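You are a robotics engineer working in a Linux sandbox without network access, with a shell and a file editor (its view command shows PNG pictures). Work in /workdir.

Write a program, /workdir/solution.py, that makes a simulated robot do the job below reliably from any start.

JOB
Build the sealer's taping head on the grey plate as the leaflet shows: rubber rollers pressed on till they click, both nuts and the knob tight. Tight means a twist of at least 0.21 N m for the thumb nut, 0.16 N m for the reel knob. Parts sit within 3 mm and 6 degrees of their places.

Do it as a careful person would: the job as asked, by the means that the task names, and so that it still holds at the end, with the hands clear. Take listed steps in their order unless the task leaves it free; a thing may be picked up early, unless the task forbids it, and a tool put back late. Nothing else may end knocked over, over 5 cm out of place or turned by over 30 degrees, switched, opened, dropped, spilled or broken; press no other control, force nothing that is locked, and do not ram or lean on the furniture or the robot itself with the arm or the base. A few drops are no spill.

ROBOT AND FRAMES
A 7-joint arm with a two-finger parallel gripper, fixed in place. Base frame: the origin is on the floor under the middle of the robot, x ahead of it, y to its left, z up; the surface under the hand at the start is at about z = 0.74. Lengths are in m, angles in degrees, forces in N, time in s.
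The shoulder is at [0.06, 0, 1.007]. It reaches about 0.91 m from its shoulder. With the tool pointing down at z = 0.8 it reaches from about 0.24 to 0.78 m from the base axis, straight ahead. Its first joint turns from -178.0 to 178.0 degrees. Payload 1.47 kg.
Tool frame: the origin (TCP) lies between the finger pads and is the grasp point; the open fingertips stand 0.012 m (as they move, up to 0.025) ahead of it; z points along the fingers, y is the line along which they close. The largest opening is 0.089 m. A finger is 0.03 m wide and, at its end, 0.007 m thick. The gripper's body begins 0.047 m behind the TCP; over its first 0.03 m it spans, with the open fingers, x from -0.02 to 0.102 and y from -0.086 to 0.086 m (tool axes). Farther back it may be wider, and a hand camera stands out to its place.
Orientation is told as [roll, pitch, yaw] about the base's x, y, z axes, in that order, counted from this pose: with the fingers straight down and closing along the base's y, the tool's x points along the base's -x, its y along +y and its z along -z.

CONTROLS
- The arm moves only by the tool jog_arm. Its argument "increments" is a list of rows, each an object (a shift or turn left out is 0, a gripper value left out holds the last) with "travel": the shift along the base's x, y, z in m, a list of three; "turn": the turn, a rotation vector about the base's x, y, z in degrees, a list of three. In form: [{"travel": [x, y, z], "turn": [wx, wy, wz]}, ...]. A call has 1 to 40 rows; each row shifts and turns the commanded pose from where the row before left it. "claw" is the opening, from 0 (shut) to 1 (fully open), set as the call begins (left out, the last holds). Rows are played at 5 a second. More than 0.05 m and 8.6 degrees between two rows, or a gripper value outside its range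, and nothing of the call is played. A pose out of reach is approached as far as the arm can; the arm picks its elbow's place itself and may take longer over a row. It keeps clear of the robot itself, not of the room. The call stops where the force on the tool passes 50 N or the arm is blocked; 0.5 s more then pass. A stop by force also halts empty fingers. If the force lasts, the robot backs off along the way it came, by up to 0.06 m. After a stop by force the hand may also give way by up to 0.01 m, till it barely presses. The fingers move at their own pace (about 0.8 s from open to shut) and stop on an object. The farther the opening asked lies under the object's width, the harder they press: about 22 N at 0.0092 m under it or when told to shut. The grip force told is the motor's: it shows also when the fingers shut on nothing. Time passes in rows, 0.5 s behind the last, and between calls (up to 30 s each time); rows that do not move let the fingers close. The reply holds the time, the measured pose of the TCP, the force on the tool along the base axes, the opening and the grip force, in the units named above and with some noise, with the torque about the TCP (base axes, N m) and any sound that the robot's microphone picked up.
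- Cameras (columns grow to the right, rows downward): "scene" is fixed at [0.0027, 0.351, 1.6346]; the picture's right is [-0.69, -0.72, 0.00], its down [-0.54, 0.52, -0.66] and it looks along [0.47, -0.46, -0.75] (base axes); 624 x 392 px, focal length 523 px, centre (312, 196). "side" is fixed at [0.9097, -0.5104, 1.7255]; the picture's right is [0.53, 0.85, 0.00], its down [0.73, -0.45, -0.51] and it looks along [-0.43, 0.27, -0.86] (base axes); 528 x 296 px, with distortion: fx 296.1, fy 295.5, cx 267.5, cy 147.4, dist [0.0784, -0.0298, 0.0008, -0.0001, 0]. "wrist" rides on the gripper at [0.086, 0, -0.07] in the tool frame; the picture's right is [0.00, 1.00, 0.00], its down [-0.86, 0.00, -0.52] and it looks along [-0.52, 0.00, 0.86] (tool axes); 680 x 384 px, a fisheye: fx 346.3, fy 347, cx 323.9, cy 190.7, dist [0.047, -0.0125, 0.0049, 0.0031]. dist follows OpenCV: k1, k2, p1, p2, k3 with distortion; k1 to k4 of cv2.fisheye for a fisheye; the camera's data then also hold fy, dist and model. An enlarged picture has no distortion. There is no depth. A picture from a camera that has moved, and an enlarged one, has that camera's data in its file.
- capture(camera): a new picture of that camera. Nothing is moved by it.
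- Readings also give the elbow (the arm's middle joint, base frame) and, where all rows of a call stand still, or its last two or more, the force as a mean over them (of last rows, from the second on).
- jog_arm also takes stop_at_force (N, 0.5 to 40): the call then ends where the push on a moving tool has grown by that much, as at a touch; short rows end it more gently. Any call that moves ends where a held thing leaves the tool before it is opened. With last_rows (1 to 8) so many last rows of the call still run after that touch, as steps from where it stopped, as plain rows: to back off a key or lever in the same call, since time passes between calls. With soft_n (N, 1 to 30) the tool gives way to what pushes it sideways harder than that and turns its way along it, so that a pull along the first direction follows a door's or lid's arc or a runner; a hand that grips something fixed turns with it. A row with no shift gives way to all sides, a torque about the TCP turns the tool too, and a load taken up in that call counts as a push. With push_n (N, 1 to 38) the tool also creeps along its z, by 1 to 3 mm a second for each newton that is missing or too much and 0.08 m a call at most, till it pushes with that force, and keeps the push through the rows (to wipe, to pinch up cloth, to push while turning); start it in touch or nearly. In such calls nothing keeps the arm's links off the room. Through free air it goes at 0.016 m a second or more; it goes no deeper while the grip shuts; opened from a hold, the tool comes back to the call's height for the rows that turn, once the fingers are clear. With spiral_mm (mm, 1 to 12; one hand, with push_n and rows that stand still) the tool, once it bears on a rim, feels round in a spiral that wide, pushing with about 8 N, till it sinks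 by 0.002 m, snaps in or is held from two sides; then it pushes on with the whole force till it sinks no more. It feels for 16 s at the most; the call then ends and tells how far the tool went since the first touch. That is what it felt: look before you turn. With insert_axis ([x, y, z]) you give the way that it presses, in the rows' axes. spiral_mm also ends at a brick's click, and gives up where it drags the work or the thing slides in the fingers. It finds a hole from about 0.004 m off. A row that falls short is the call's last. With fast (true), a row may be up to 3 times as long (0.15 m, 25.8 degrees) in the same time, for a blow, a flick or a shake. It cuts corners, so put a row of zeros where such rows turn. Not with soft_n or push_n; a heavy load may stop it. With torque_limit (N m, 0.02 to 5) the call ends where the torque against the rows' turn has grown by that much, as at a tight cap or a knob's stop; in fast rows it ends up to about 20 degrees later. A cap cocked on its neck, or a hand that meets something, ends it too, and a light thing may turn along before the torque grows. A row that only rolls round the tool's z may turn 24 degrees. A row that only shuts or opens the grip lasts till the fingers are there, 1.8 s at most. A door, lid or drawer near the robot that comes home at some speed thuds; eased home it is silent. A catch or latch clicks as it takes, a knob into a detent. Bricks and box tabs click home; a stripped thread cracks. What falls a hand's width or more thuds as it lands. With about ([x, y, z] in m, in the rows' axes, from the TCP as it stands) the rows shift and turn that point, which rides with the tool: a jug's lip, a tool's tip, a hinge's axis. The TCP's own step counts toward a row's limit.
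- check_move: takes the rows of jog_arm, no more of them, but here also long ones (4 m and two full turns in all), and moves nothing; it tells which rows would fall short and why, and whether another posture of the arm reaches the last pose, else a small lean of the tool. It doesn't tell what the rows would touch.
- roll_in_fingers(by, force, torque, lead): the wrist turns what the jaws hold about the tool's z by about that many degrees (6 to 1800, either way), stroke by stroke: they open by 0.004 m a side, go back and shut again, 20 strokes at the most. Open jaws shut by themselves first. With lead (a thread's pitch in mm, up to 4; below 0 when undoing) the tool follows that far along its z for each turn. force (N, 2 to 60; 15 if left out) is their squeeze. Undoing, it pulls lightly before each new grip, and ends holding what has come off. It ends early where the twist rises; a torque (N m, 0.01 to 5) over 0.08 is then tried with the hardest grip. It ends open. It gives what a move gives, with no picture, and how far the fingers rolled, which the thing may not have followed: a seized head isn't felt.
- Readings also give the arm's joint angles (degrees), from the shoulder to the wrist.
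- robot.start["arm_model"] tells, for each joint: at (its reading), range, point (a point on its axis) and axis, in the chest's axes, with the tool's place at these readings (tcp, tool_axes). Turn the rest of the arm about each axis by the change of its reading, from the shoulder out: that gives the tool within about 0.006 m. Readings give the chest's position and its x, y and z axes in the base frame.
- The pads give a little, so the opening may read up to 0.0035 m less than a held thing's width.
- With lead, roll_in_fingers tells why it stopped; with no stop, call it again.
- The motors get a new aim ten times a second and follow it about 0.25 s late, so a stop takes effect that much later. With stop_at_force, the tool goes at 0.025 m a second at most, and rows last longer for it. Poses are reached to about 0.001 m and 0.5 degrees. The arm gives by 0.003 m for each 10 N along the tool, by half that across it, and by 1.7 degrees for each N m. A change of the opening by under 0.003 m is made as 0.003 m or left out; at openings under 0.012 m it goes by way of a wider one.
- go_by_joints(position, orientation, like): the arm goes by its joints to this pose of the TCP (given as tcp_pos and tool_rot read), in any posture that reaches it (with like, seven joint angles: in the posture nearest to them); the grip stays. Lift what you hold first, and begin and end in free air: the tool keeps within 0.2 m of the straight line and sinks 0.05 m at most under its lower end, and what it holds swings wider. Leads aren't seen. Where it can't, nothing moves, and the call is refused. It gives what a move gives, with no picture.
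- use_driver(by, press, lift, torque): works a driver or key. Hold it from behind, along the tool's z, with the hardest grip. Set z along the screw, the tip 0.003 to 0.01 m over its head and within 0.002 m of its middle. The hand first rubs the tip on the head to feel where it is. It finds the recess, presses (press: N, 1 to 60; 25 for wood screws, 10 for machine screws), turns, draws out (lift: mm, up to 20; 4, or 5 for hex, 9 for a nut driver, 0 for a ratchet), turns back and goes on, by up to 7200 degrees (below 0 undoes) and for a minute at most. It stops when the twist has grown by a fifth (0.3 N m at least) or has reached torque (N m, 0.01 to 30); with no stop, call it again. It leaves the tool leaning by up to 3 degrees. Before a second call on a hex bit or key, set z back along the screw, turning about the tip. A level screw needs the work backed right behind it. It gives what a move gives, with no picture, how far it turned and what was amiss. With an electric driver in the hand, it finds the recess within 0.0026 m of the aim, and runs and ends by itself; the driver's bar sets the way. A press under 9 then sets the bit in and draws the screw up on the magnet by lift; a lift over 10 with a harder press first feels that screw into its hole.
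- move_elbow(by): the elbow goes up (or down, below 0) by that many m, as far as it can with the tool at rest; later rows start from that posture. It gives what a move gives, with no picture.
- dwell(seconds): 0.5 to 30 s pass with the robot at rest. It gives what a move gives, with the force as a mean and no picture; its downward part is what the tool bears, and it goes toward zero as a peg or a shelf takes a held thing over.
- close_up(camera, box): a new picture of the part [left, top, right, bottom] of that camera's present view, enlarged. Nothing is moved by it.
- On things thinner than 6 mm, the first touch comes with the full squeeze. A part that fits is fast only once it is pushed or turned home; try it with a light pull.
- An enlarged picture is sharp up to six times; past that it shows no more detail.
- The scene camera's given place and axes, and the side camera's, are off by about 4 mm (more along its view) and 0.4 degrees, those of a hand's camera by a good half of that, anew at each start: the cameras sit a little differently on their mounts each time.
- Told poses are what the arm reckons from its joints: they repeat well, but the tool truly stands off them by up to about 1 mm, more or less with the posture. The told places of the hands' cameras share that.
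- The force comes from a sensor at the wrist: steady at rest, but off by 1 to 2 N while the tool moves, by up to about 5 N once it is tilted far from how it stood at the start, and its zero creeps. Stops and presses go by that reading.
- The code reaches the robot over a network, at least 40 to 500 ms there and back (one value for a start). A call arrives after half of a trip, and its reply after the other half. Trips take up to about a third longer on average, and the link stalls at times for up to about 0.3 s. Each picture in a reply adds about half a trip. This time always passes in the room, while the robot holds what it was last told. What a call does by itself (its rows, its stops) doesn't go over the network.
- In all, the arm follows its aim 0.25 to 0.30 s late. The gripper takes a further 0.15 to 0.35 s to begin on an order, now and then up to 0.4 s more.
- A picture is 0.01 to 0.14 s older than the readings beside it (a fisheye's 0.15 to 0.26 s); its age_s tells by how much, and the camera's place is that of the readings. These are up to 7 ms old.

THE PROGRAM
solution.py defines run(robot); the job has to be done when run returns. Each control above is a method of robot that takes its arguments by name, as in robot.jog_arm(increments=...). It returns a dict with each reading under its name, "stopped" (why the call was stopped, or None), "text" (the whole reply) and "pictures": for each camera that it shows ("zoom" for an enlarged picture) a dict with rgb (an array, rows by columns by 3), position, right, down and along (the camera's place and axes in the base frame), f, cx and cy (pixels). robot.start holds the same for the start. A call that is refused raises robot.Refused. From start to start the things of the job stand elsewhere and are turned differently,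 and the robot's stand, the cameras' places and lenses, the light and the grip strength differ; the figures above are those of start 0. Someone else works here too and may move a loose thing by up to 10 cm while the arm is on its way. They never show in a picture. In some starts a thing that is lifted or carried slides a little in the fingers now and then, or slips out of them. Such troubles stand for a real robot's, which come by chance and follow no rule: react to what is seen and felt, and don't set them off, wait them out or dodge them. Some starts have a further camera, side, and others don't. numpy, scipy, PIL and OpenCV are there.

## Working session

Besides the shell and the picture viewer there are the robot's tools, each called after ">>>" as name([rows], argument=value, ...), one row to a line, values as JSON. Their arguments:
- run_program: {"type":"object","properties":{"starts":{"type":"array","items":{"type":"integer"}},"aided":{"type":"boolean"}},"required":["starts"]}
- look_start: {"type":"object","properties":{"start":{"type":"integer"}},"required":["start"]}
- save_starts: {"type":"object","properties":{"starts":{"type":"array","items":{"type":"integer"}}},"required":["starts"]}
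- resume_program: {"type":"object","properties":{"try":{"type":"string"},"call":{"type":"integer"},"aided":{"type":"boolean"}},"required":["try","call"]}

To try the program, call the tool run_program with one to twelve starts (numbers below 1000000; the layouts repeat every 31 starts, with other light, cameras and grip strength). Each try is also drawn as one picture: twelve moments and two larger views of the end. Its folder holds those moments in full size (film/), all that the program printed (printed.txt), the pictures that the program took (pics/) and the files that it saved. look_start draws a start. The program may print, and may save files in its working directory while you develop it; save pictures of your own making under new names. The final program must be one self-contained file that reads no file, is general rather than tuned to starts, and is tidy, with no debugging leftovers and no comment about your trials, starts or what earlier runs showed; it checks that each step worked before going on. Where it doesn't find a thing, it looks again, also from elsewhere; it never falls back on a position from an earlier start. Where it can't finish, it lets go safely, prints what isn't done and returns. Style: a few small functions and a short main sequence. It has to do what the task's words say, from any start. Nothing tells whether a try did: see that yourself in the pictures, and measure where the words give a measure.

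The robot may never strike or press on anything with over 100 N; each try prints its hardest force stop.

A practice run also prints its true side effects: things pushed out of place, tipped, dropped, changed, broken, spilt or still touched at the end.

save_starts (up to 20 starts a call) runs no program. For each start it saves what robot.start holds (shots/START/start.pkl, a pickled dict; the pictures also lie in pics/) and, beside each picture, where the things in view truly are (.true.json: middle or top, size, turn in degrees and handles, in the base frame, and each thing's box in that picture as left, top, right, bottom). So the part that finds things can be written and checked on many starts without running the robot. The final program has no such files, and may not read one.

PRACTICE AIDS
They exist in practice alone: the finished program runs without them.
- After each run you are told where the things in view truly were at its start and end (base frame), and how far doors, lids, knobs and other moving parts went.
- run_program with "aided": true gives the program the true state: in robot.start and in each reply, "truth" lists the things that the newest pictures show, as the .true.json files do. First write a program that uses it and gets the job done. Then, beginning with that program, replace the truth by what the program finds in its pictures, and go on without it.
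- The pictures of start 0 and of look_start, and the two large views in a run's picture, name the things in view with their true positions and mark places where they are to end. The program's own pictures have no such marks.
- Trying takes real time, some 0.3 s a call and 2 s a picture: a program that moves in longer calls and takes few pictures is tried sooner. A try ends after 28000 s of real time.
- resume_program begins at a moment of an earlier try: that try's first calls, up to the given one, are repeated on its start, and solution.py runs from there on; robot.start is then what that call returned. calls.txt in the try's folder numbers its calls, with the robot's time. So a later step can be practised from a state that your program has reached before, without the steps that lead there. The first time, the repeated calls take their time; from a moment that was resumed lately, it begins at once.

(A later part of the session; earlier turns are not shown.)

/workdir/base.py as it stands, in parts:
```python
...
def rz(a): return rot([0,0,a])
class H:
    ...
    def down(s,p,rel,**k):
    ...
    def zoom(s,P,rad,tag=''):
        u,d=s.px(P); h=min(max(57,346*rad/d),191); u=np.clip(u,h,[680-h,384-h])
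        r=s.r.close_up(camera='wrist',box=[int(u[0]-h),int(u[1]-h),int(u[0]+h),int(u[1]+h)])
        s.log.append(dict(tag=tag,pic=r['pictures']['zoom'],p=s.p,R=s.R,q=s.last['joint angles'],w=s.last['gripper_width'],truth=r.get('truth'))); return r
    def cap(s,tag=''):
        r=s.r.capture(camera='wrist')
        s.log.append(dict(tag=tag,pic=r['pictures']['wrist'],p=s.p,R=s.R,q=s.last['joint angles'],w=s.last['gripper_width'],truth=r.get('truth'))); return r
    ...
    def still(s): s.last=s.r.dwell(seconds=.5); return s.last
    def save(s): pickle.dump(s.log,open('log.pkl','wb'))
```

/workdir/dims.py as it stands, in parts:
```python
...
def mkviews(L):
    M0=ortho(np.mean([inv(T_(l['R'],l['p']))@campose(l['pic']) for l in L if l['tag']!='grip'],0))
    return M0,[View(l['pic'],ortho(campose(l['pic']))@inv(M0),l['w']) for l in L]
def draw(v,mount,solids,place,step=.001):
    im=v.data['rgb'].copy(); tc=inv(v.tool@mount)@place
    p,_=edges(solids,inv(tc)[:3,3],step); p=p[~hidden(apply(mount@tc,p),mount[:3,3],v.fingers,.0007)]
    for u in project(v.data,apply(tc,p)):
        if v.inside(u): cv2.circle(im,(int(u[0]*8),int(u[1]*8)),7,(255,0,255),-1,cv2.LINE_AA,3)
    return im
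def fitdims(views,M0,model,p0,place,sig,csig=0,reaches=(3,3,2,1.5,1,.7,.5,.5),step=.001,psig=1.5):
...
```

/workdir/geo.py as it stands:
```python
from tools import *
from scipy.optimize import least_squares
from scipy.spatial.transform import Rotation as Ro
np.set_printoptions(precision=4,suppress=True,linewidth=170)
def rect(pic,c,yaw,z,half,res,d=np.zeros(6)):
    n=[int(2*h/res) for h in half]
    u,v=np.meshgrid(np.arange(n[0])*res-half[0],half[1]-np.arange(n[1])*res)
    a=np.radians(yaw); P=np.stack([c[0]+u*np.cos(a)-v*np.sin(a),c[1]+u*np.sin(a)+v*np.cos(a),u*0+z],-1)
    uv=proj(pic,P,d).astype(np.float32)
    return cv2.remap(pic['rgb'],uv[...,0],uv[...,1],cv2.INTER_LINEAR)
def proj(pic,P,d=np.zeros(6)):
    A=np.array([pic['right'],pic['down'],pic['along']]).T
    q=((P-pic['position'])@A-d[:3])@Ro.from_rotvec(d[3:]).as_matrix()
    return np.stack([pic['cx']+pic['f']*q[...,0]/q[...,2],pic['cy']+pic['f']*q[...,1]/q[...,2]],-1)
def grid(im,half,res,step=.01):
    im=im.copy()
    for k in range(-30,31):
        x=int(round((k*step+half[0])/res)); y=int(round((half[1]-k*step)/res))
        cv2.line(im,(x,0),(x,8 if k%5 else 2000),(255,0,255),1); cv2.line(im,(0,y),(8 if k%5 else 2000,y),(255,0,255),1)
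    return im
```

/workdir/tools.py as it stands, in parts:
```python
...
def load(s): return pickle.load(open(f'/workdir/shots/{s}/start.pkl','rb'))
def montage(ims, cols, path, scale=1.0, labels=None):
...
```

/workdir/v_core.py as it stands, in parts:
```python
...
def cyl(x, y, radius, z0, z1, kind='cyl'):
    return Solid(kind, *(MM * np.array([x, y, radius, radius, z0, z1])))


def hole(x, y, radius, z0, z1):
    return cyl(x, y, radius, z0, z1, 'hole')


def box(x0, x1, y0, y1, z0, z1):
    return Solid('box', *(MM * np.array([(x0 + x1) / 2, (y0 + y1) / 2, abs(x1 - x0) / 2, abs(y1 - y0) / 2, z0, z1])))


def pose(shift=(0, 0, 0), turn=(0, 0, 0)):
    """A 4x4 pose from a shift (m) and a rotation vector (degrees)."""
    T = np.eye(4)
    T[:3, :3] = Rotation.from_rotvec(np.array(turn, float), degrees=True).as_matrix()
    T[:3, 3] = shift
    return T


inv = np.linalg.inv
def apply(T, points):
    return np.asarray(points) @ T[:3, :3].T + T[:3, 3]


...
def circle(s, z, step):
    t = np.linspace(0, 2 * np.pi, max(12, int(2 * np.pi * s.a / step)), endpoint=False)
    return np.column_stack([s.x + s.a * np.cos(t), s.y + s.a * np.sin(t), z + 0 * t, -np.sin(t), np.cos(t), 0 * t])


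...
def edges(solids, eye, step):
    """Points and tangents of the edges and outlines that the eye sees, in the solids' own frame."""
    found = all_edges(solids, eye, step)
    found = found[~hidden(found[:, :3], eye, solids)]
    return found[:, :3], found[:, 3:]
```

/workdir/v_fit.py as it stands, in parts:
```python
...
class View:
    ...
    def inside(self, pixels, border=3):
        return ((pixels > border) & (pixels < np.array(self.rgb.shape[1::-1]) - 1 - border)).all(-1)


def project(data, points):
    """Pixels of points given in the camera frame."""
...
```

View /workdir/tmp/a.png

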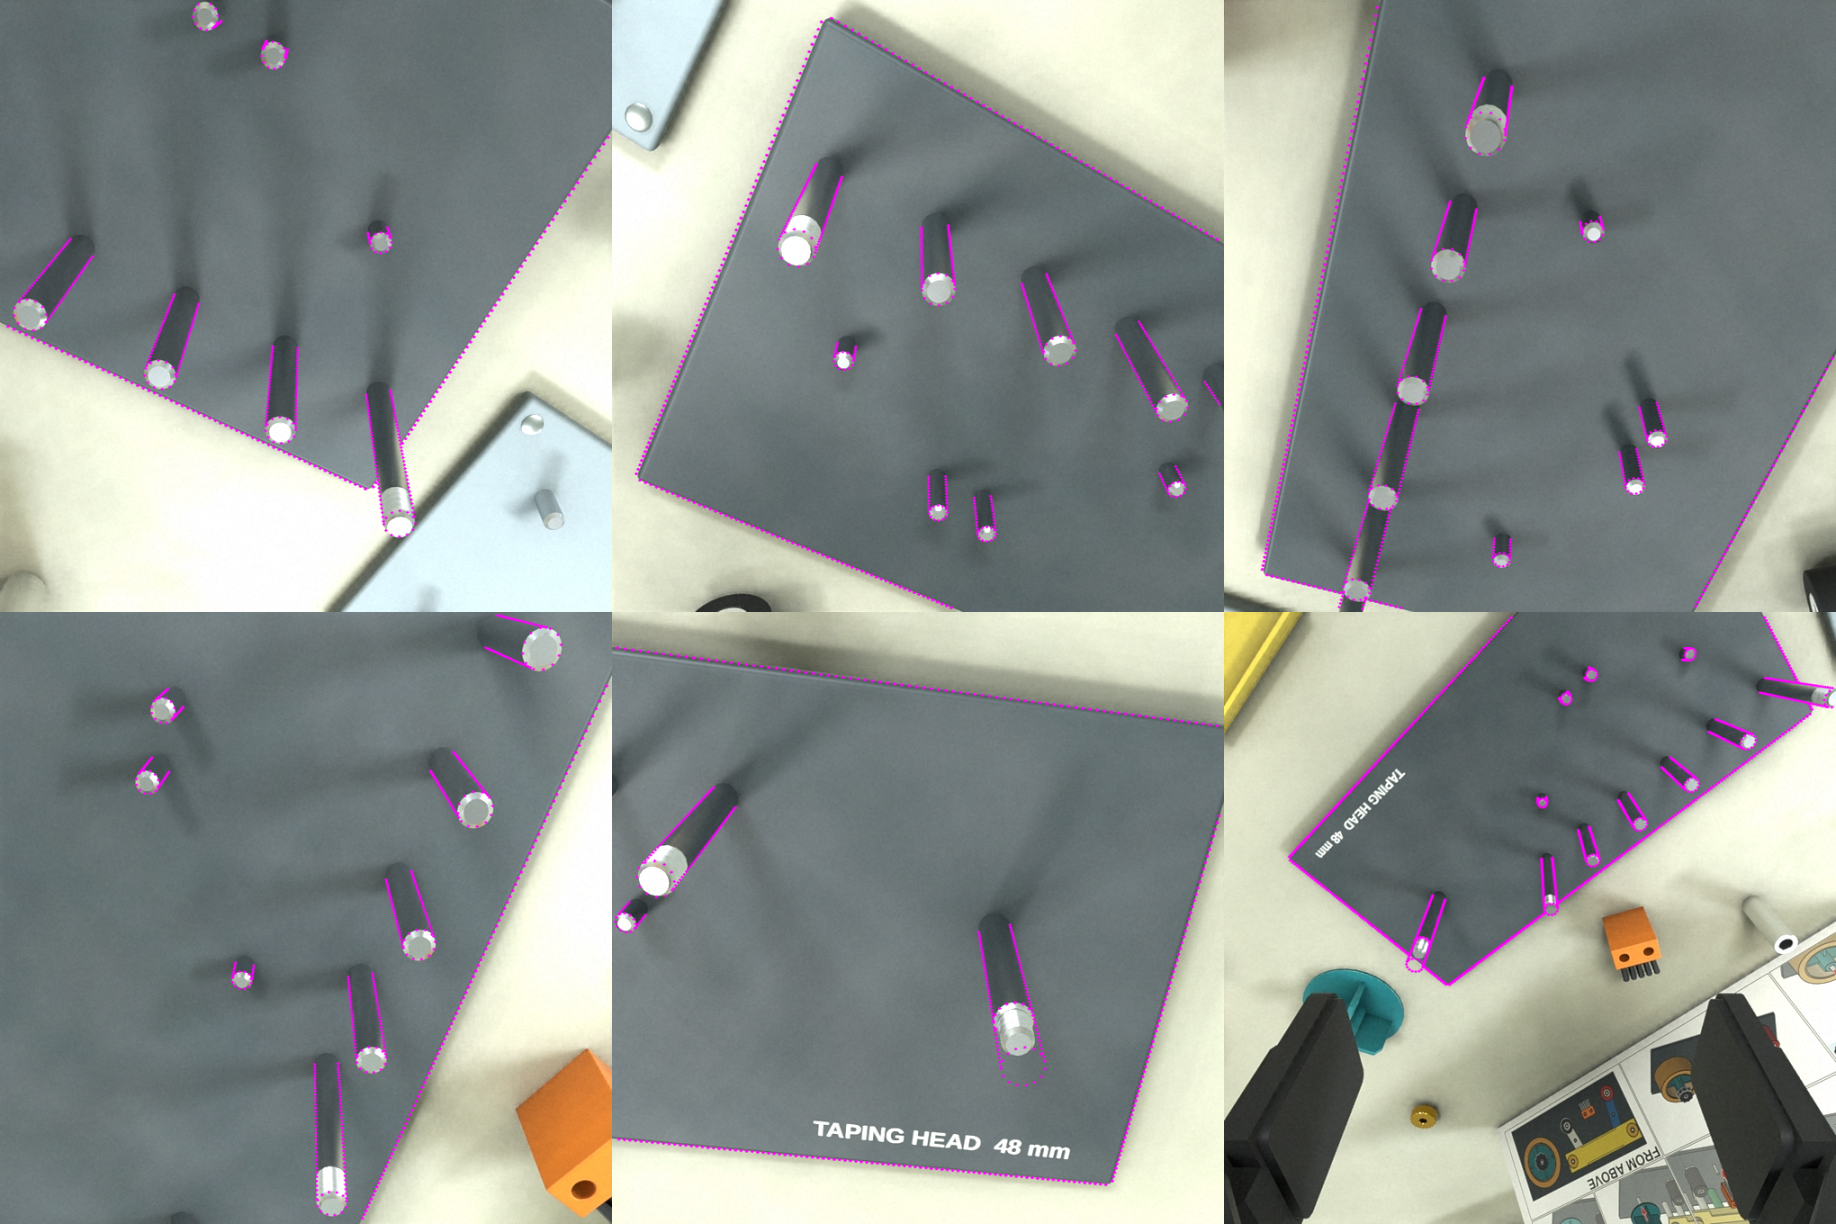

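```bash
cd /workdir; python3 - <<'E'
from dims import *
L=pickle.load(open('runs/008_start0/log.pkl','rb'))+pickle.load(open('runs/007_start0/log.pkl','rb'))
M0,V=mkviews(L)
pv=[v for v,l in zip(V,L) if l['tag']=='plate' and 'dist' not in l['pic']]
def plate(x1,x2,x3,x4,x5,x6,y,r,h,rs,hs,ax,ay,bx,by,ra,ha,cx,dx,cy,rc,hc,sx,sy,rsp,hsp,rt,ht,hx=165,hy=80,t=8):
    return [box(-hx,hx,-hy,hy,0,t)]+[cyl(x,y,r,t,h) for x in (x2,x3,x4,x5)]+[cyl(x,y,rs,t,hs) for x in (x1,x6)]+[cyl(ax,ay,ra,t,ha),cyl(bx,by,ra,t,ha),cyl(cx,cy,rc,t,hc),cyl(dx,cy,rc,t,hc),cyl(sx,sy,rsp,t,hsp),cyl(sx,sy,rt,hsp,ht)]
p0=dict(x1=-147.7,x2=-113.7,x3=-79.7,x4=-45.7,x5=-11.7,x6=22.3,y=45,r=4,h=64.4,rs=4,hs=84,ax=-120.8,ay=-.4,bx=-4.1,by=8.8,ra=3,ha=22,cx=-72.7,dx=-54.7,cy=-30,rc=3,hc=32,sx=105.2,sy=15,rsp=5,hsp=72,rt=4,ht=84)
S,P,M=fitdims(pv,M0@pose([.0009,-.001,-.0007]),plate,p0,pose([.4717,-.2014,.74],[0,0,-84.46]),[3,3,0,0,0,1],1,reaches=(1.5,1.5,1,.7,.7,.5),step=.0015,psig=3)
print(M)
pickle.dump(M,open('tmp/M.pkl','wb'))
T={t['name']:t for t in L[0]['truth'][::-1]} if L[0]['truth'] else None
ims=[]
def go(tag,model,p0,place,sel=None,sig=(2,2,0,0,0,1),**k):
    vs=[v for v,l in zip(V,L) if l['tag']==tag]
    if sel: vs=[vs[i] for i in sel]
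    print(tag); S,P,_=fitdims(vs,M,model,p0,place,sig,**k); ims.extend(draw(v,M,S,P,.0015) for v in vs[:2])
arm=lambda x0,x1,w,t,R,H,r,mx,mr,px,pr,ph:[box(x0,x1,-w,w,0,t),cyl(0,0,R,t,H),hole(0,0,r,0,H),hole(mx,0,mr,0,t),cyl(px,0,pr,t,ph)]
for sgn in (1,):
  go('long swing arm',arm,dict(x0=-11,x1=103,w=11,t=6,R=9,H=59,r=4.6,mx=46,mr=4,px=92,pr=4,ph=56),pose([.645,.169,.74],[0,0,117])@pose([-.046,0,0]))
  go('short swing arm',arm,dict(x0=-11,x1=85,w=11,t=6,R=9,H=59,r=4.6,mx=37,mr=4,px=74,pr=4,ph=56),pose([.327,.064,.74],[0,0,162])@pose([-.037,0,0]))
tube=lambda R,H,r:[cyl(0,0,R,0,H),hole(0,0,r,0,H)]
go('knurled roller',tube,dict(R=11,H=55,r=4.7),pose([.387,-.001,.74]))
go('guide roller',tube,dict(R=9.5,H=55,r=4.7),pose([.673,.007,.74]))
go('spacer tube',tube,dict(R=8,H=58,r=4.7),pose([.429,.073,.74]),[0,1])
go('thumb nut',tube,dict(R=14,H=15,r=4.3),pose([.357,-.486,.74]))
go('reel knob',tube,dict(R=19,H=20,r=4.3),pose([.416,-.533,.74]))
go('tape',lambda R,H,r,r2:tube(R,H,r)+[hole(0,0,r2,0,H)],dict(R=54,H=48,r=38,r2=41),pose([.430,-.648,.74]))
go('cover plate',lambda l,w,t,f,fi,H,x,r:[box(-l,l,-w,w,0,t),box(-f,f,fi,w,t,H),box(-f,f,-w,-fi,t,H),hole(x,0,r,0,t),hole(-x,0,r,0,t)],dict(l=99,w=20,t=3,f=50,fi=17,H=16,x=85,r=5),pose([.3,-.297,.74],[0,0,98]))
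go('reel hub',lambda R,t,c,H,r,f,fw,fh:[cyl(0,0,R,0,t),cyl(0,0,c,t,H),hole(0,0,r,0,H),box(-f,f,-fw,fw,t,fh),box(-fw,fw,-f,f,t,fh)],dict(R=46,t=4,c=11,H=64,r=5.6,f=37,fw=2,fh=42),pose([.542,-.453,.74],[0,0,-61]))
go('wiping brush',lambda l,y0,y1,H,x,r,b,bl,bh:[box(-l,l,y0,y1,0,H),hole(x,0,r,0,H),hole(-x,0,r,0,H),box(-b,b,bl,y0,4,bh)],dict(l=17,y0=-9,y1=9,H=48,x=9,r=3.8,b=13,bl=-25,bh=45),pose([.614,-.204,.74],[0,0,73])@pose([0,.008,0]))
go('rubber roller',tube,dict(R=17,H=50,r=4.3),pose([.322,-.116,.757],[0,0,-54])@pose(turn=[0,90,0])@pose([0,0,-.025]),[2,3],sig=(2,2,0,2,0,0))
montage(ims,6,'tmp/a.png',.47)
E
```

```text
{'x1': -147.54, 'x2': -113.61, 'x3': -79.71, 'x4': -45.67, 'x5': -11.7, 'x6': 22.28, 'y': 45.0, 'r': 3.91, 'h': 64.45, 'rs': 3.9, 'hs': 83.86, 'ax': -120.8, 'ay': -0.39, 'bx': -4.1, 'by': 8.82, 'ra': 2.91, 'ha': 22.1, 'cx': -72.65, 'dx': -54.7, 'cy': -29.96, 'rc': 2.91, 'hc': 32.1, 'sx': 105.28, 'sy': 15.02, 'rsp': 4.9, 'hsp': 72.23, 'rt': 3.97, 'ht': 82.74}
  pos [ 0.4717 -0.2014  0.74  ] yaw -84.46 cam [ 0.0409  0.0184 -0.2625 -0.0217 -0.0629 -0.1004] med 0.118
[[-0.0006 -0.8557 -0.5174  0.087 ]
 [ 1.      0.0005 -0.002   0.001 ]
 [ 0.0019 -0.5174  0.8557 -0.071 ]
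 [ 0.      0.      0.      1.    ]]
long swing arm
{'x0': -10.7, 'x1': 103.07, 'w': 10.87, 't': 4.51, 'R': 8.86, 'H': 57.69, 'r': 5.09, 'mx': 46.19, 'mr': 4.07, 'px': 91.97, 'pr': 3.96, 'ph': 56.5}
  pos [0.6658 0.1272 0.74  ] yaw 116.81 cam [-0.  0.  0. -0. -0. -0.] med 0.082
short swing arm
{'x0': -10.91, 'x1': 85.05, 'w': 10.95, 't': 4.92, 'R': 9.1, 'H': 56.36, 'r': 6.59, 'mx': 37.03, 'mr': 3.94, 'px': 73.87, 'pr': 3.91, 'ph': 56.62}
  pos [0.3618 0.0518 0.74  ] yaw 161.66 cam [ 0.  0.  0. -0.  0.  0.] med 0.13
knurled roller
{'R': 10.85, 'H': 52.25, 'r': 4.69}
  pos [ 0.3871 -0.0014  0.74  ] yaw 0.0 cam [ 0.  0.  0. -0.  0.  0.] med 0.102
guide roller
{'R': 9.4, 'H': 52.5, 'r': 4.53}
  pos [0.6733 0.0067 0.74  ] yaw 0.0 cam [ 0.  0.  0. -0.  0.  0.] med 0.074
spacer tube
{'R': 7.96, 'H': 55.09, 'r': 4.54}
  pos [0.4286 0.0722 0.74  ] yaw 0.0 cam [ 0.  0.  0. -0.  0.  0.] med 0.036
thumb nut
{'R': 13.81, 'H': 12.12, 'r': 4.5}
  pos [ 0.3568 -0.4859  0.74  ] yaw 0.0 cam [-0.  0.  0. -0. -0. -0.] med 0.102
reel knob
{'R': 19.93, 'H': 16.91, 'r': 4.34}
  pos [ 0.4159 -0.5326  0.74  ] yaw -0.0 cam [ 0.  0.  0. -0.  0.  0.] med 0.023
tape
{'R': 53.77, 'H': 45.14, 'r': 37.86, 'r2': 40.62}
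  pos [ 0.4296 -0.6484  0.74  ] yaw 0.0 cam [ 0.  0.  0. -0.  0.  0.] med 0.111
cover plate
{'l': 98.68, 'w': 19.82, 't': 2.3, 'f': 49.52, 'fi': 17.15, 'H': 13.35, 'x': 84.81, 'r': 4.73}
  pos [ 0.2997 -0.2974  0.74  ] yaw 97.96 cam [ 0.  0.  0. -0.  0.  0.] med 0.089
reel hub
{'R': 45.89, 't': -0.06, 'c': 11.01, 'H': 61.2, 'r': 5.54, 'f': 36.72, 'fw': 1.88, 'fh': 41.7}
  pos [ 0.5422 -0.4536  0.74  ] yaw -61.52 cam [ 0.  0.  0. -0.  0.  0.] med 0.115
wiping brush
{'l': 16.8, 'y0': -8.95, 'y1': 8.88, 'H': 45.42, 'x': 8.98, 'r': 3.85, 'b': 11.83, 'bl': -24.9, 'bh': 45.81}
  pos [ 0.6063 -0.202   0.74  ] yaw 73.15 cam [ 0.  0.  0. -0.  0.  0.] med 0.087
rubber roller
{'R': 20.01, 'H': 50.26, 'r': 4.33}
  pos [ 0.3082 -0.098   0.757 ] yaw 125.15 cam [-0.  0.  0. -0. -0. -0.] med 0.113
```

View /workdir/tmp/a.png

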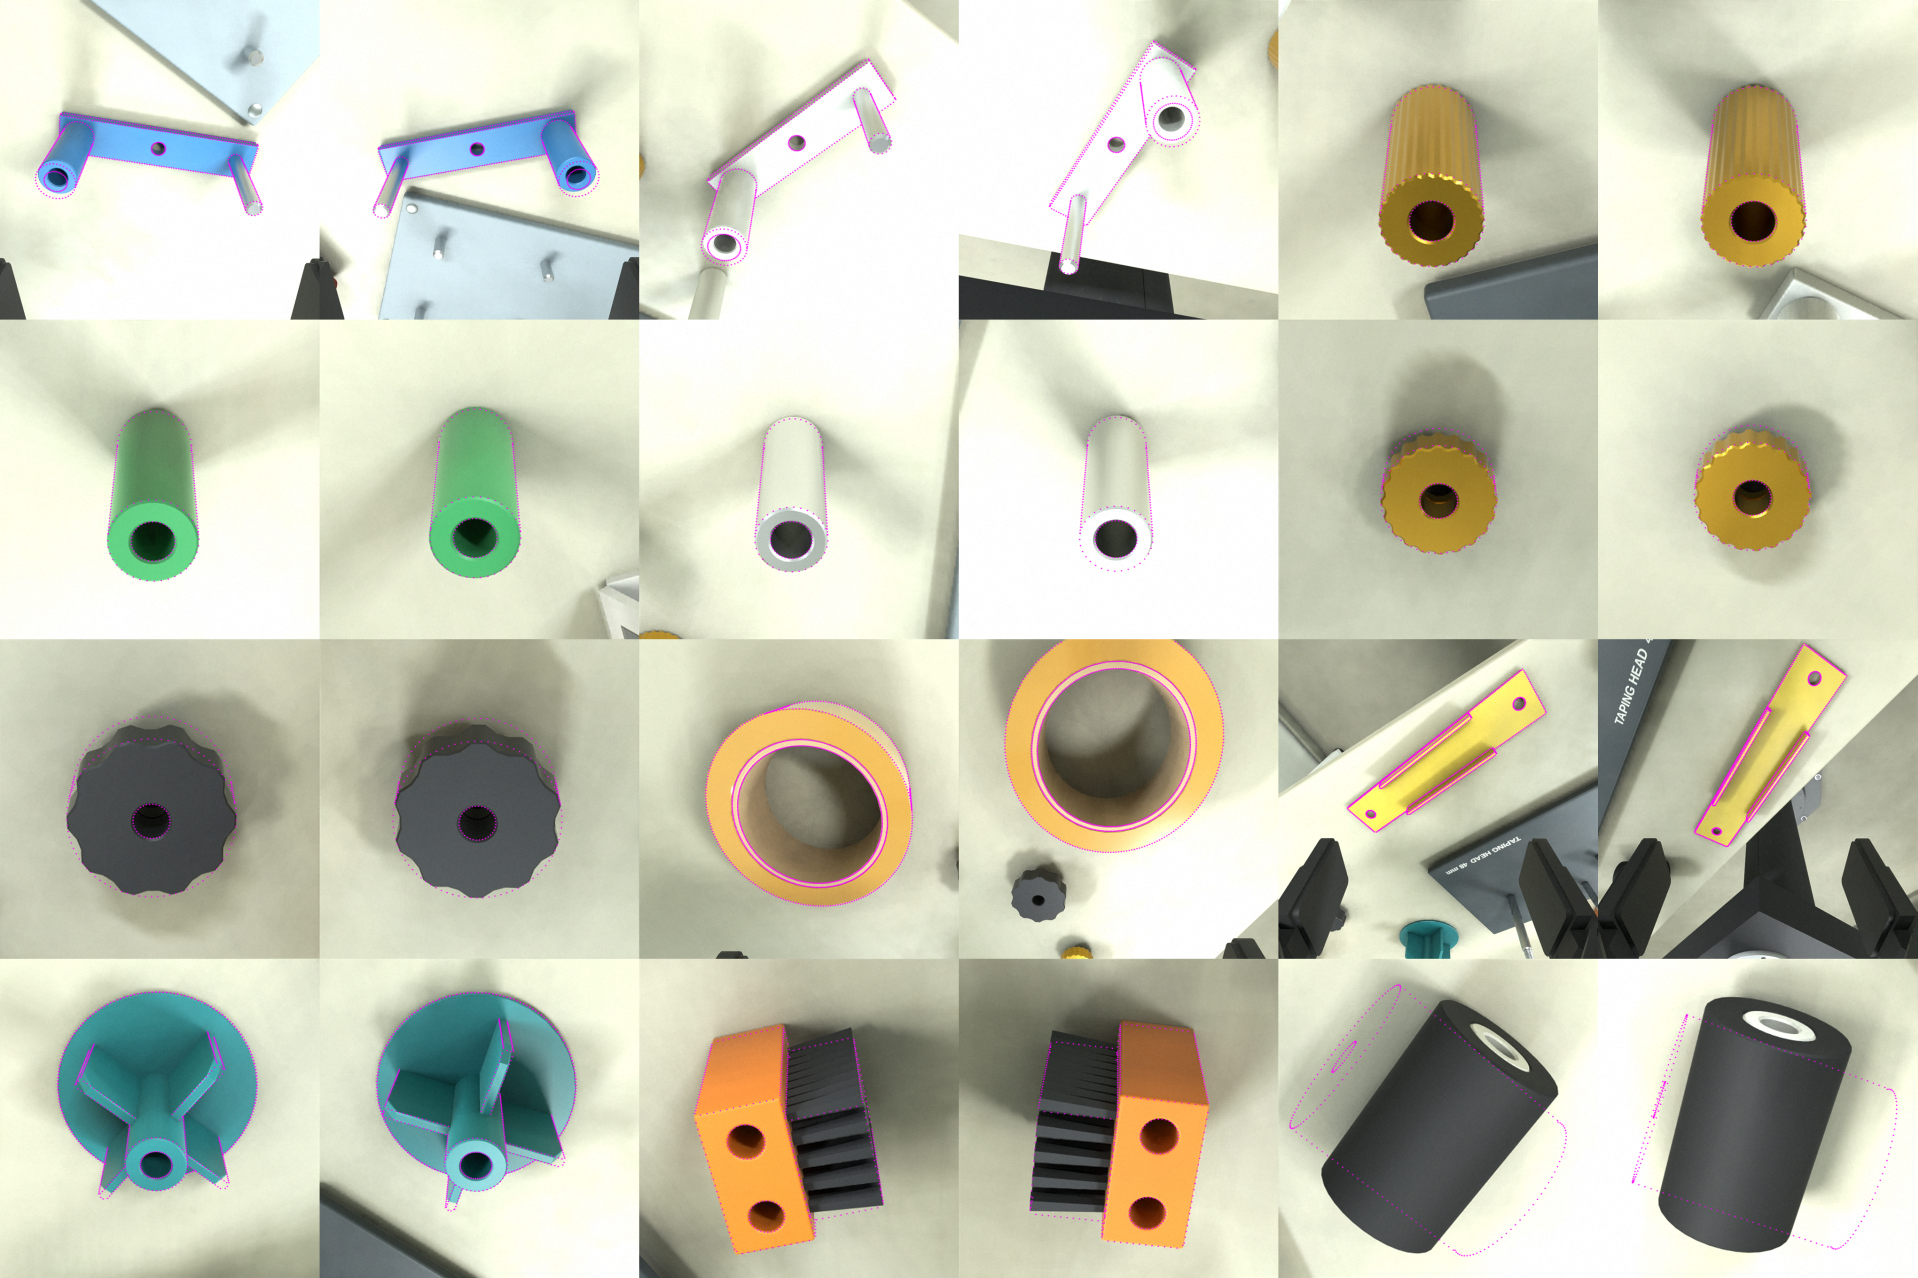

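```bash
cd /workdir; python3 - <<'E'
from dims import *
L=pickle.load(open('runs/008_start0/log.pkl','rb'))+pickle.load(open('runs/007_start0/log.pkl','rb'))
M0,V=mkviews(L)
M=pose([0,0,-.0028])@pickle.load(open('tmp/M.pkl','rb')); pickle.dump(M,open('tmp/M2.pkl','wb'))
pv=[v for v,l in zip(V,L) if l['tag']=='plate' and 'dist' not in l['pic']]
def plate(x1,x2,x3,x4,x5,x6,y,r,h,rs,hs,ax,ay,bx,by,ra,ha,cx,dx,cy,rc,hc,sx,sy,rsp,hsp,rt,ht,hx=165,hy=80,t=8,t0=0):
    return [box(-hx,hx,-hy,hy,t0,t)]+[cyl(x,y,r,t,h) for x in (x2,x3,x4,x5)]+[cyl(x,y,rs,t,hs) for x in (x1,x6)]+[cyl(ax,ay,ra,t,ha),cyl(bx,by,ra,t,ha),cyl(cx,cy,rc,t,hc),cyl(dx,cy,rc,t,hc),cyl(sx,sy,rsp,t,hsp),cyl(sx,sy,rt,hsp,ht)]
p0=dict(x1=-147.7,x2=-113.7,x3=-79.7,x4=-45.7,x5=-11.7,x6=22.3,y=45,r=4,h=67.2,rs=4,hs=86.7,ax=-120.8,ay=-.4,bx=-4.1,by=8.8,ra=3,ha=25,cx=-72.7,dx=-54.7,cy=-30,rc=3,hc=35,sx=105.2,sy=15,rsp=5,hsp=75,rt=4,ht=85.5,t=10,t0=1,hx=165,hy=80)
S,P,_=fitdims(pv,M,plate,p0,pose([.4717,-.2014,.74],[0,0,-84.46]),[3,3,0,0,0,1],0,reaches=(1.5,1.5,1,.7,.7,.5),step=.0015,psig=3)
ims=[draw(pv[i],M,S,P,.003) for i in (2,10)]
def go(tag,model,p0,place,sel=None,sig=(2,2,0,0,0,1),**k):
    vs=[v for v,l in zip(V,L) if l['tag']==tag]
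    if sel: vs=[vs[i] for i in sel]
    print(tag); S,P,_=fitdims(vs,M,model,p0,place,sig,reaches=(1.5,1.5,1,.7,.7,.5),**k); ims.extend(draw(v,M,S,P,.0015) for v in vs[:1])
arm=lambda x0,x1,w,t,R,H,r,mx,mr,px,pr,ph:[box(x0,x1,-w,w,0,t),cyl(0,0,R,t,H),hole(0,0,r,0,H),hole(mx,0,mr,0,t),cyl(px,0,pr,t,ph)]
go('long swing arm',arm,dict(x0=-11,x1=103,w=11,t=6,R=9,H=57,r=4.6,mx=46,mr=4,px=92,pr=4,ph=59),pose([.6658,.1272,.74],[0,0,116.8]))
go('short swing arm',arm,dict(x0=-11,x1=85,w=11,t=6,R=9,H=57,r=4.6,mx=37,mr=4,px=74,pr=4,ph=59),pose([.3618,.0518,.74],[0,0,161.7]))
tube=lambda R,H,r:[cyl(0,0,R,0,H),hole(0,0,r,0,H)]
go('cover plate',lambda l,w,t,f,fi,H,x,r:[box(-l,l,-w,w,0,t),box(-f,f,fi,w,t,H),box(-f,f,-w,-fi,t,H),hole(x,0,r,0,t),hole(-x,0,r,0,t)],dict(l=99,w=20,t=4,f=50,fi=17,H=16,x=85,r=5),pose([.2997,-.2974,.74],[0,0,98]))
go('reel hub',lambda R,t,c,H,r,f,fw,fh:[cyl(0,0,R,0,t),cyl(0,0,c,t,H),hole(0,0,r,0,H),box(-f,f,-fw,fw,t,fh),box(-fw,fw,-f,f,t,fh)],dict(R=46,t=3,c=11,H=64,r=5.6,f=37,fw=2,fh=44),pose([.5422,-.4536,.74],[0,0,-61.5]))
go('wiping brush',lambda l,y0,y1,H,x,r,b,bl,bh:[box(-l,l,y0,y1,0,H),hole(x,0,r,0,H),hole(-x,0,r,0,H),box(-b,b,bl,y0,4,bh)],dict(l=17,y0=-9,y1=9,H=48,x=9,r=3.8,b=14,bl=-25,bh=45),pose([.6063,-.202,.74],[0,0,73]))
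go('rubber roller',lambda R,H,r,r2:tube(R,H,r)+[hole(0,0,r2,0,H)],dict(R=17,H=50,r=4.3,r2=8),pose([.322,-.116,.757],[0,0,36])@pose(turn=[0,90,0])@pose([0,0,-.025]),[2,3],sig=(2,2,0,2,0,0))
# fingers
for v,l in zip(V,L):
    if l['tag']=='finger':
        im=v.data['rgb'].copy(); p,_=edges(v.fingers,M[:3,3],.001)
        for u in project(v.data,apply(inv(M),p)):
            if v.inside(u): cv2.circle(im,(int(u[0]),int(u[1])),1,(255,0,255),-1)
        ims.append(im)
montage(ims,4,'tmp/a.png',.65)
E
```

```text
{'x1': -147.6, 'x2': -113.66, 'x3': -79.76, 'x4': -45.73, 'x5': -11.75, 'x6': 22.23, 'y': 45.0, 'r': 3.92, 'h': 67.25, 'rs': 3.9, 'hs': 86.66, 'ax': -120.85, 'ay': -0.39, 'bx': -4.17, 'by': 8.83, 'ra': 2.92, 'ha': 24.94, 'cx': -72.72, 'dx': -54.76, 'cy': -29.95, 'rc': 2.92, 'hc': 34.93, 'sx': 105.21, 'sy': 15.01, 'rsp': 4.91, 'hsp': 75.07, 'rt': 3.96, 'ht': 85.52, 't': 10.9, 't0': 10.9, 'hx': 164.9, 'hy': 79.96}
  pos [ 0.4717 -0.2014  0.74  ] yaw -84.46 cam [ 0.  0.  0. -0.  0.  0.] med 0.104
long swing arm
{'x0': -10.77, 'x1': 102.95, 'w': 10.83, 't': 7.3, 'R': 8.9, 'H': 55.87, 'r': 4.51, 'mx': 46.09, 'mr': 4.07, 'px': 91.88, 'pr': 3.96, 'ph': 59.29}
  pos [0.6657 0.1273 0.74  ] yaw 116.81 cam [-0. -0. -0.  0. -0. -0.] med 0.074
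short swing arm
{'x0': -10.78, 'x1': 84.9, 'w': 10.88, 't': 7.7, 'R': 9.07, 'H': 56.11, 'r': 4.48, 'mx': 36.96, 'mr': 3.93, 'px': 73.76, 'pr': 3.9, 'ph': 59.45}
  pos [0.3617 0.0518 0.74  ] yaw 161.71 cam [ 0. -0. -0.  0.  0.  0.] med 0.117
cover plate
{'l': 98.67, 'w': 19.79, 't': 5.11, 'f': 49.52, 'fi': 17.16, 'H': 16.15, 'x': 84.81, 'r': 4.73}
  pos [ 0.2997 -0.2974  0.74  ] yaw 97.95 cam [ 0. -0. -0.  0.  0.  0.] med 0.077
reel hub
{'R': 45.82, 't': 2.94, 'c': 11.0, 'H': 63.98, 'r': 5.54, 'f': 36.72, 'fw': 1.88, 'fh': 44.45}
  pos [ 0.5421 -0.4536  0.74  ] yaw -61.53 cam [ 0. -0. -0.  0.  0.  0.] med 0.125
wiping brush
{'l': 16.81, 'y0': -9.11, 'y1': 8.87, 'H': 48.17, 'x': 8.97, 'r': 3.85, 'b': 12.97, 'bl': -24.89, 'bh': 45.03}
  pos [ 0.6063 -0.202   0.74  ] yaw 73.2 cam [ 0. -0. -0.  0.  0.  0.] med 0.08
rubber roller
{'R': 17.03, 'H': 49.33, 'r': 4.56, 'r2': 8.58}
  pos [ 0.3027 -0.1319  0.757 ] yaw 40.68 cam [-0. -0. -0.  0. -0. -0.] med 0.087
```

View /workdir/tmp/a.png

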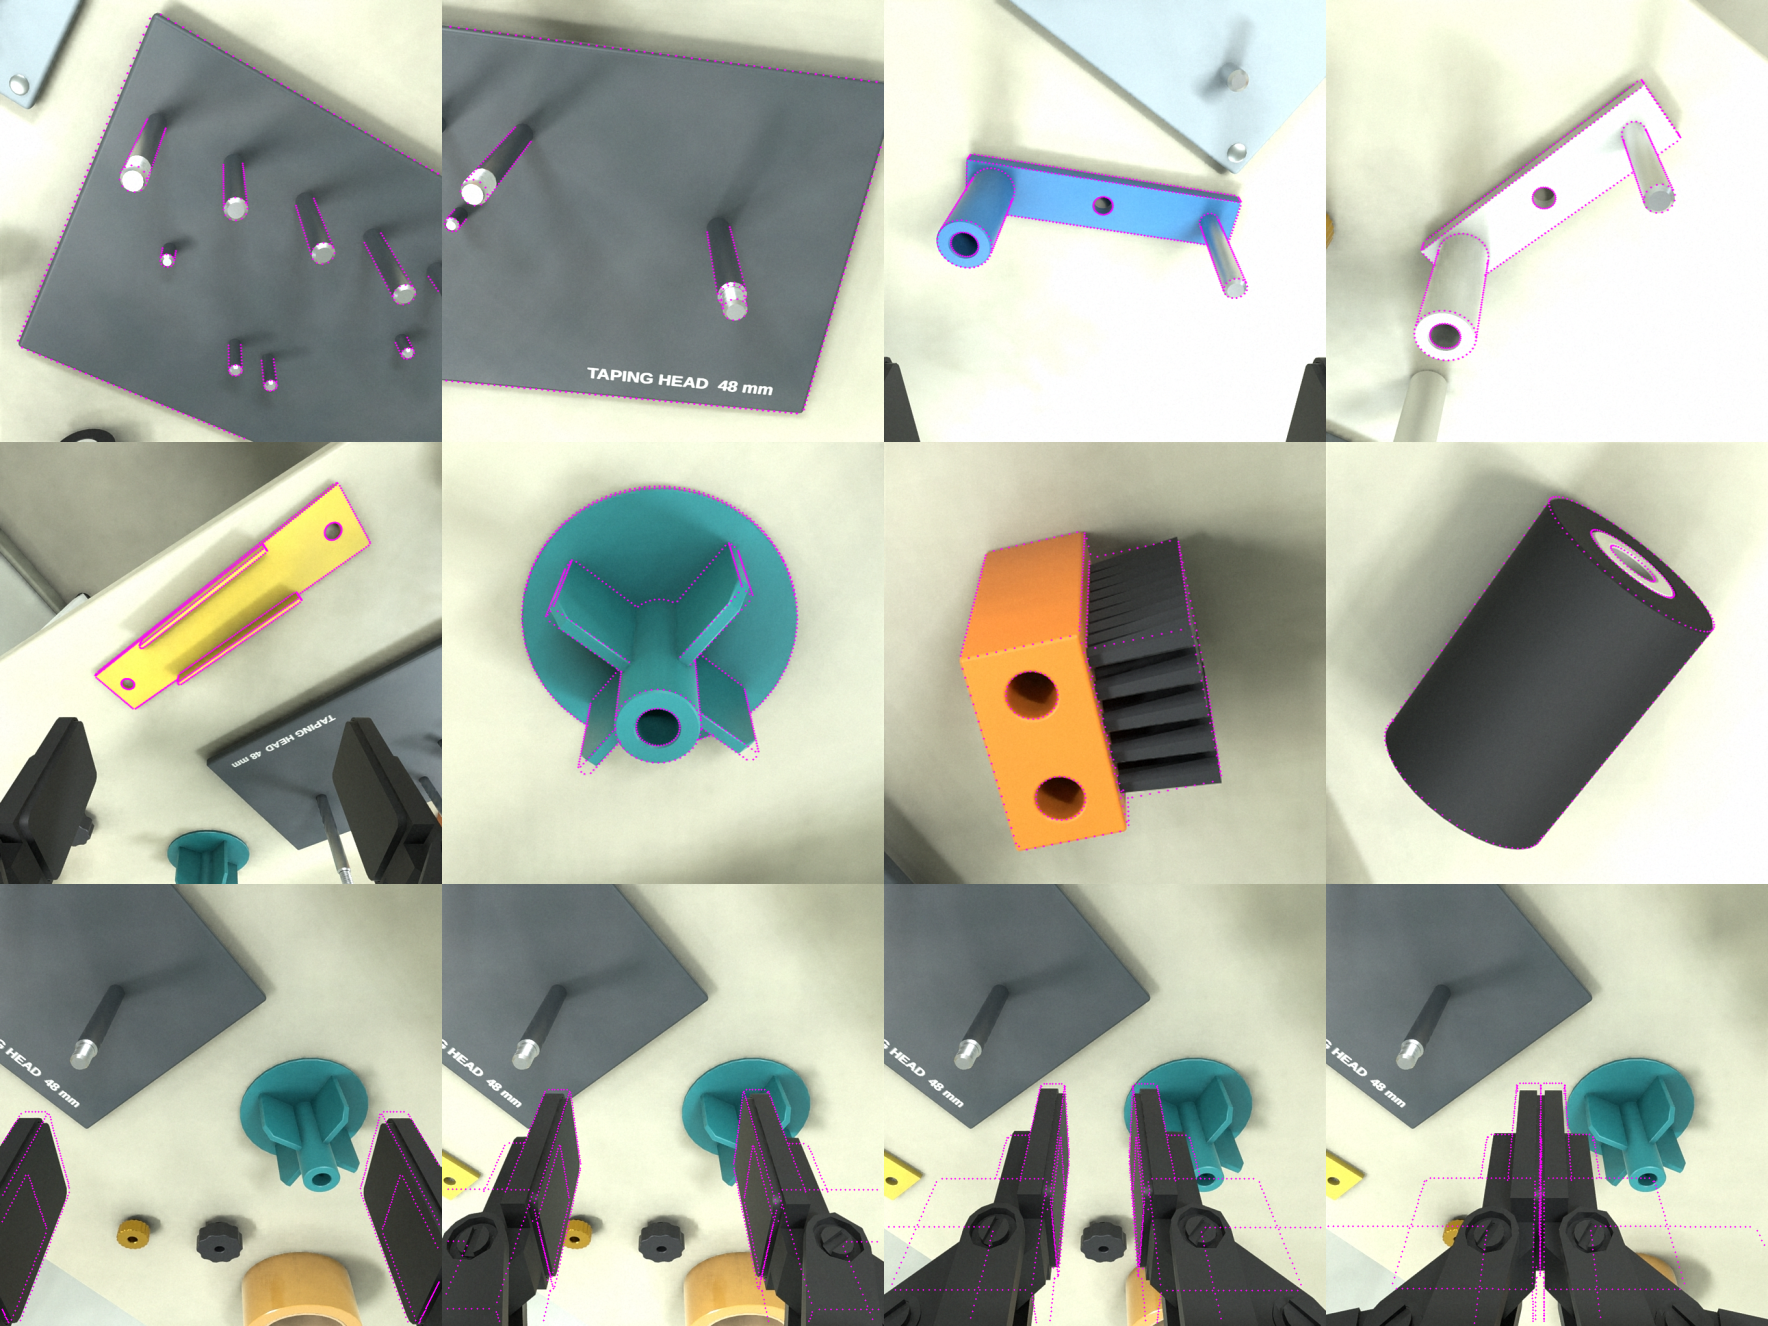

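```bash
cd /workdir
cat base.py > solution.py; cat >> solution.py <<'E'
def run(robot):
    h=H(robot)
    h.down([.42*np.cos(np.radians(-50))+.06,.42*np.sin(np.radians(-50)),1.06],90,claw=0)
    for az in range(-60,91,25):
        e=rz(az)@[1,0,0]; al=np.array([0,0,-1.]); right=-e; Rc=np.array([right,np.cross(al,right),al]).T
        R=Rc@h.cR.T; p=np.array([.06,0,1.16])+.56*e-R@h.cp
        h.go(p,Ro.from_matrix(R).as_matrix()); h.still(); h.cap('survey'); h.zoom(p+R@h.cp+.4*al,.4,'szoom')
    h.save()
    if abs(robot.start['tcp_pos'][0]-.4467)<.002 and abs(robot.start['tcp_pos'][1]-.1215)<.002:
        f=open('motion.txt','w'); rng=np.random.default_rng(0)
        h.down([.5,.1,.92],60); h.still(); p0=h.p; c=np.zeros(3); y0=h.last['tool_rot'][2]; cy=0
        for k in range(60):
            s=[.01,.002,.0005][k//20]; d=rng.normal(size=3)*s; t=rng.normal()*s*200; c+=d; cy+=t
            h.last=robot.jog_arm(increments=[{'travel':list(d),'turn':[0,0,t]}]); e1=(h.p-p0-c)*1000
            h.last=robot.jog_arm(increments=[{}]*4)
            print(k,(d*1000).round(1),e1.round(1),((h.p-p0-c)*1000).round(1),h.last['tool_rot'][:2],round(h.last['tool_rot'][2]-y0-cy,1),file=f)
        f.close()
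E
```

```text
(no output)
```

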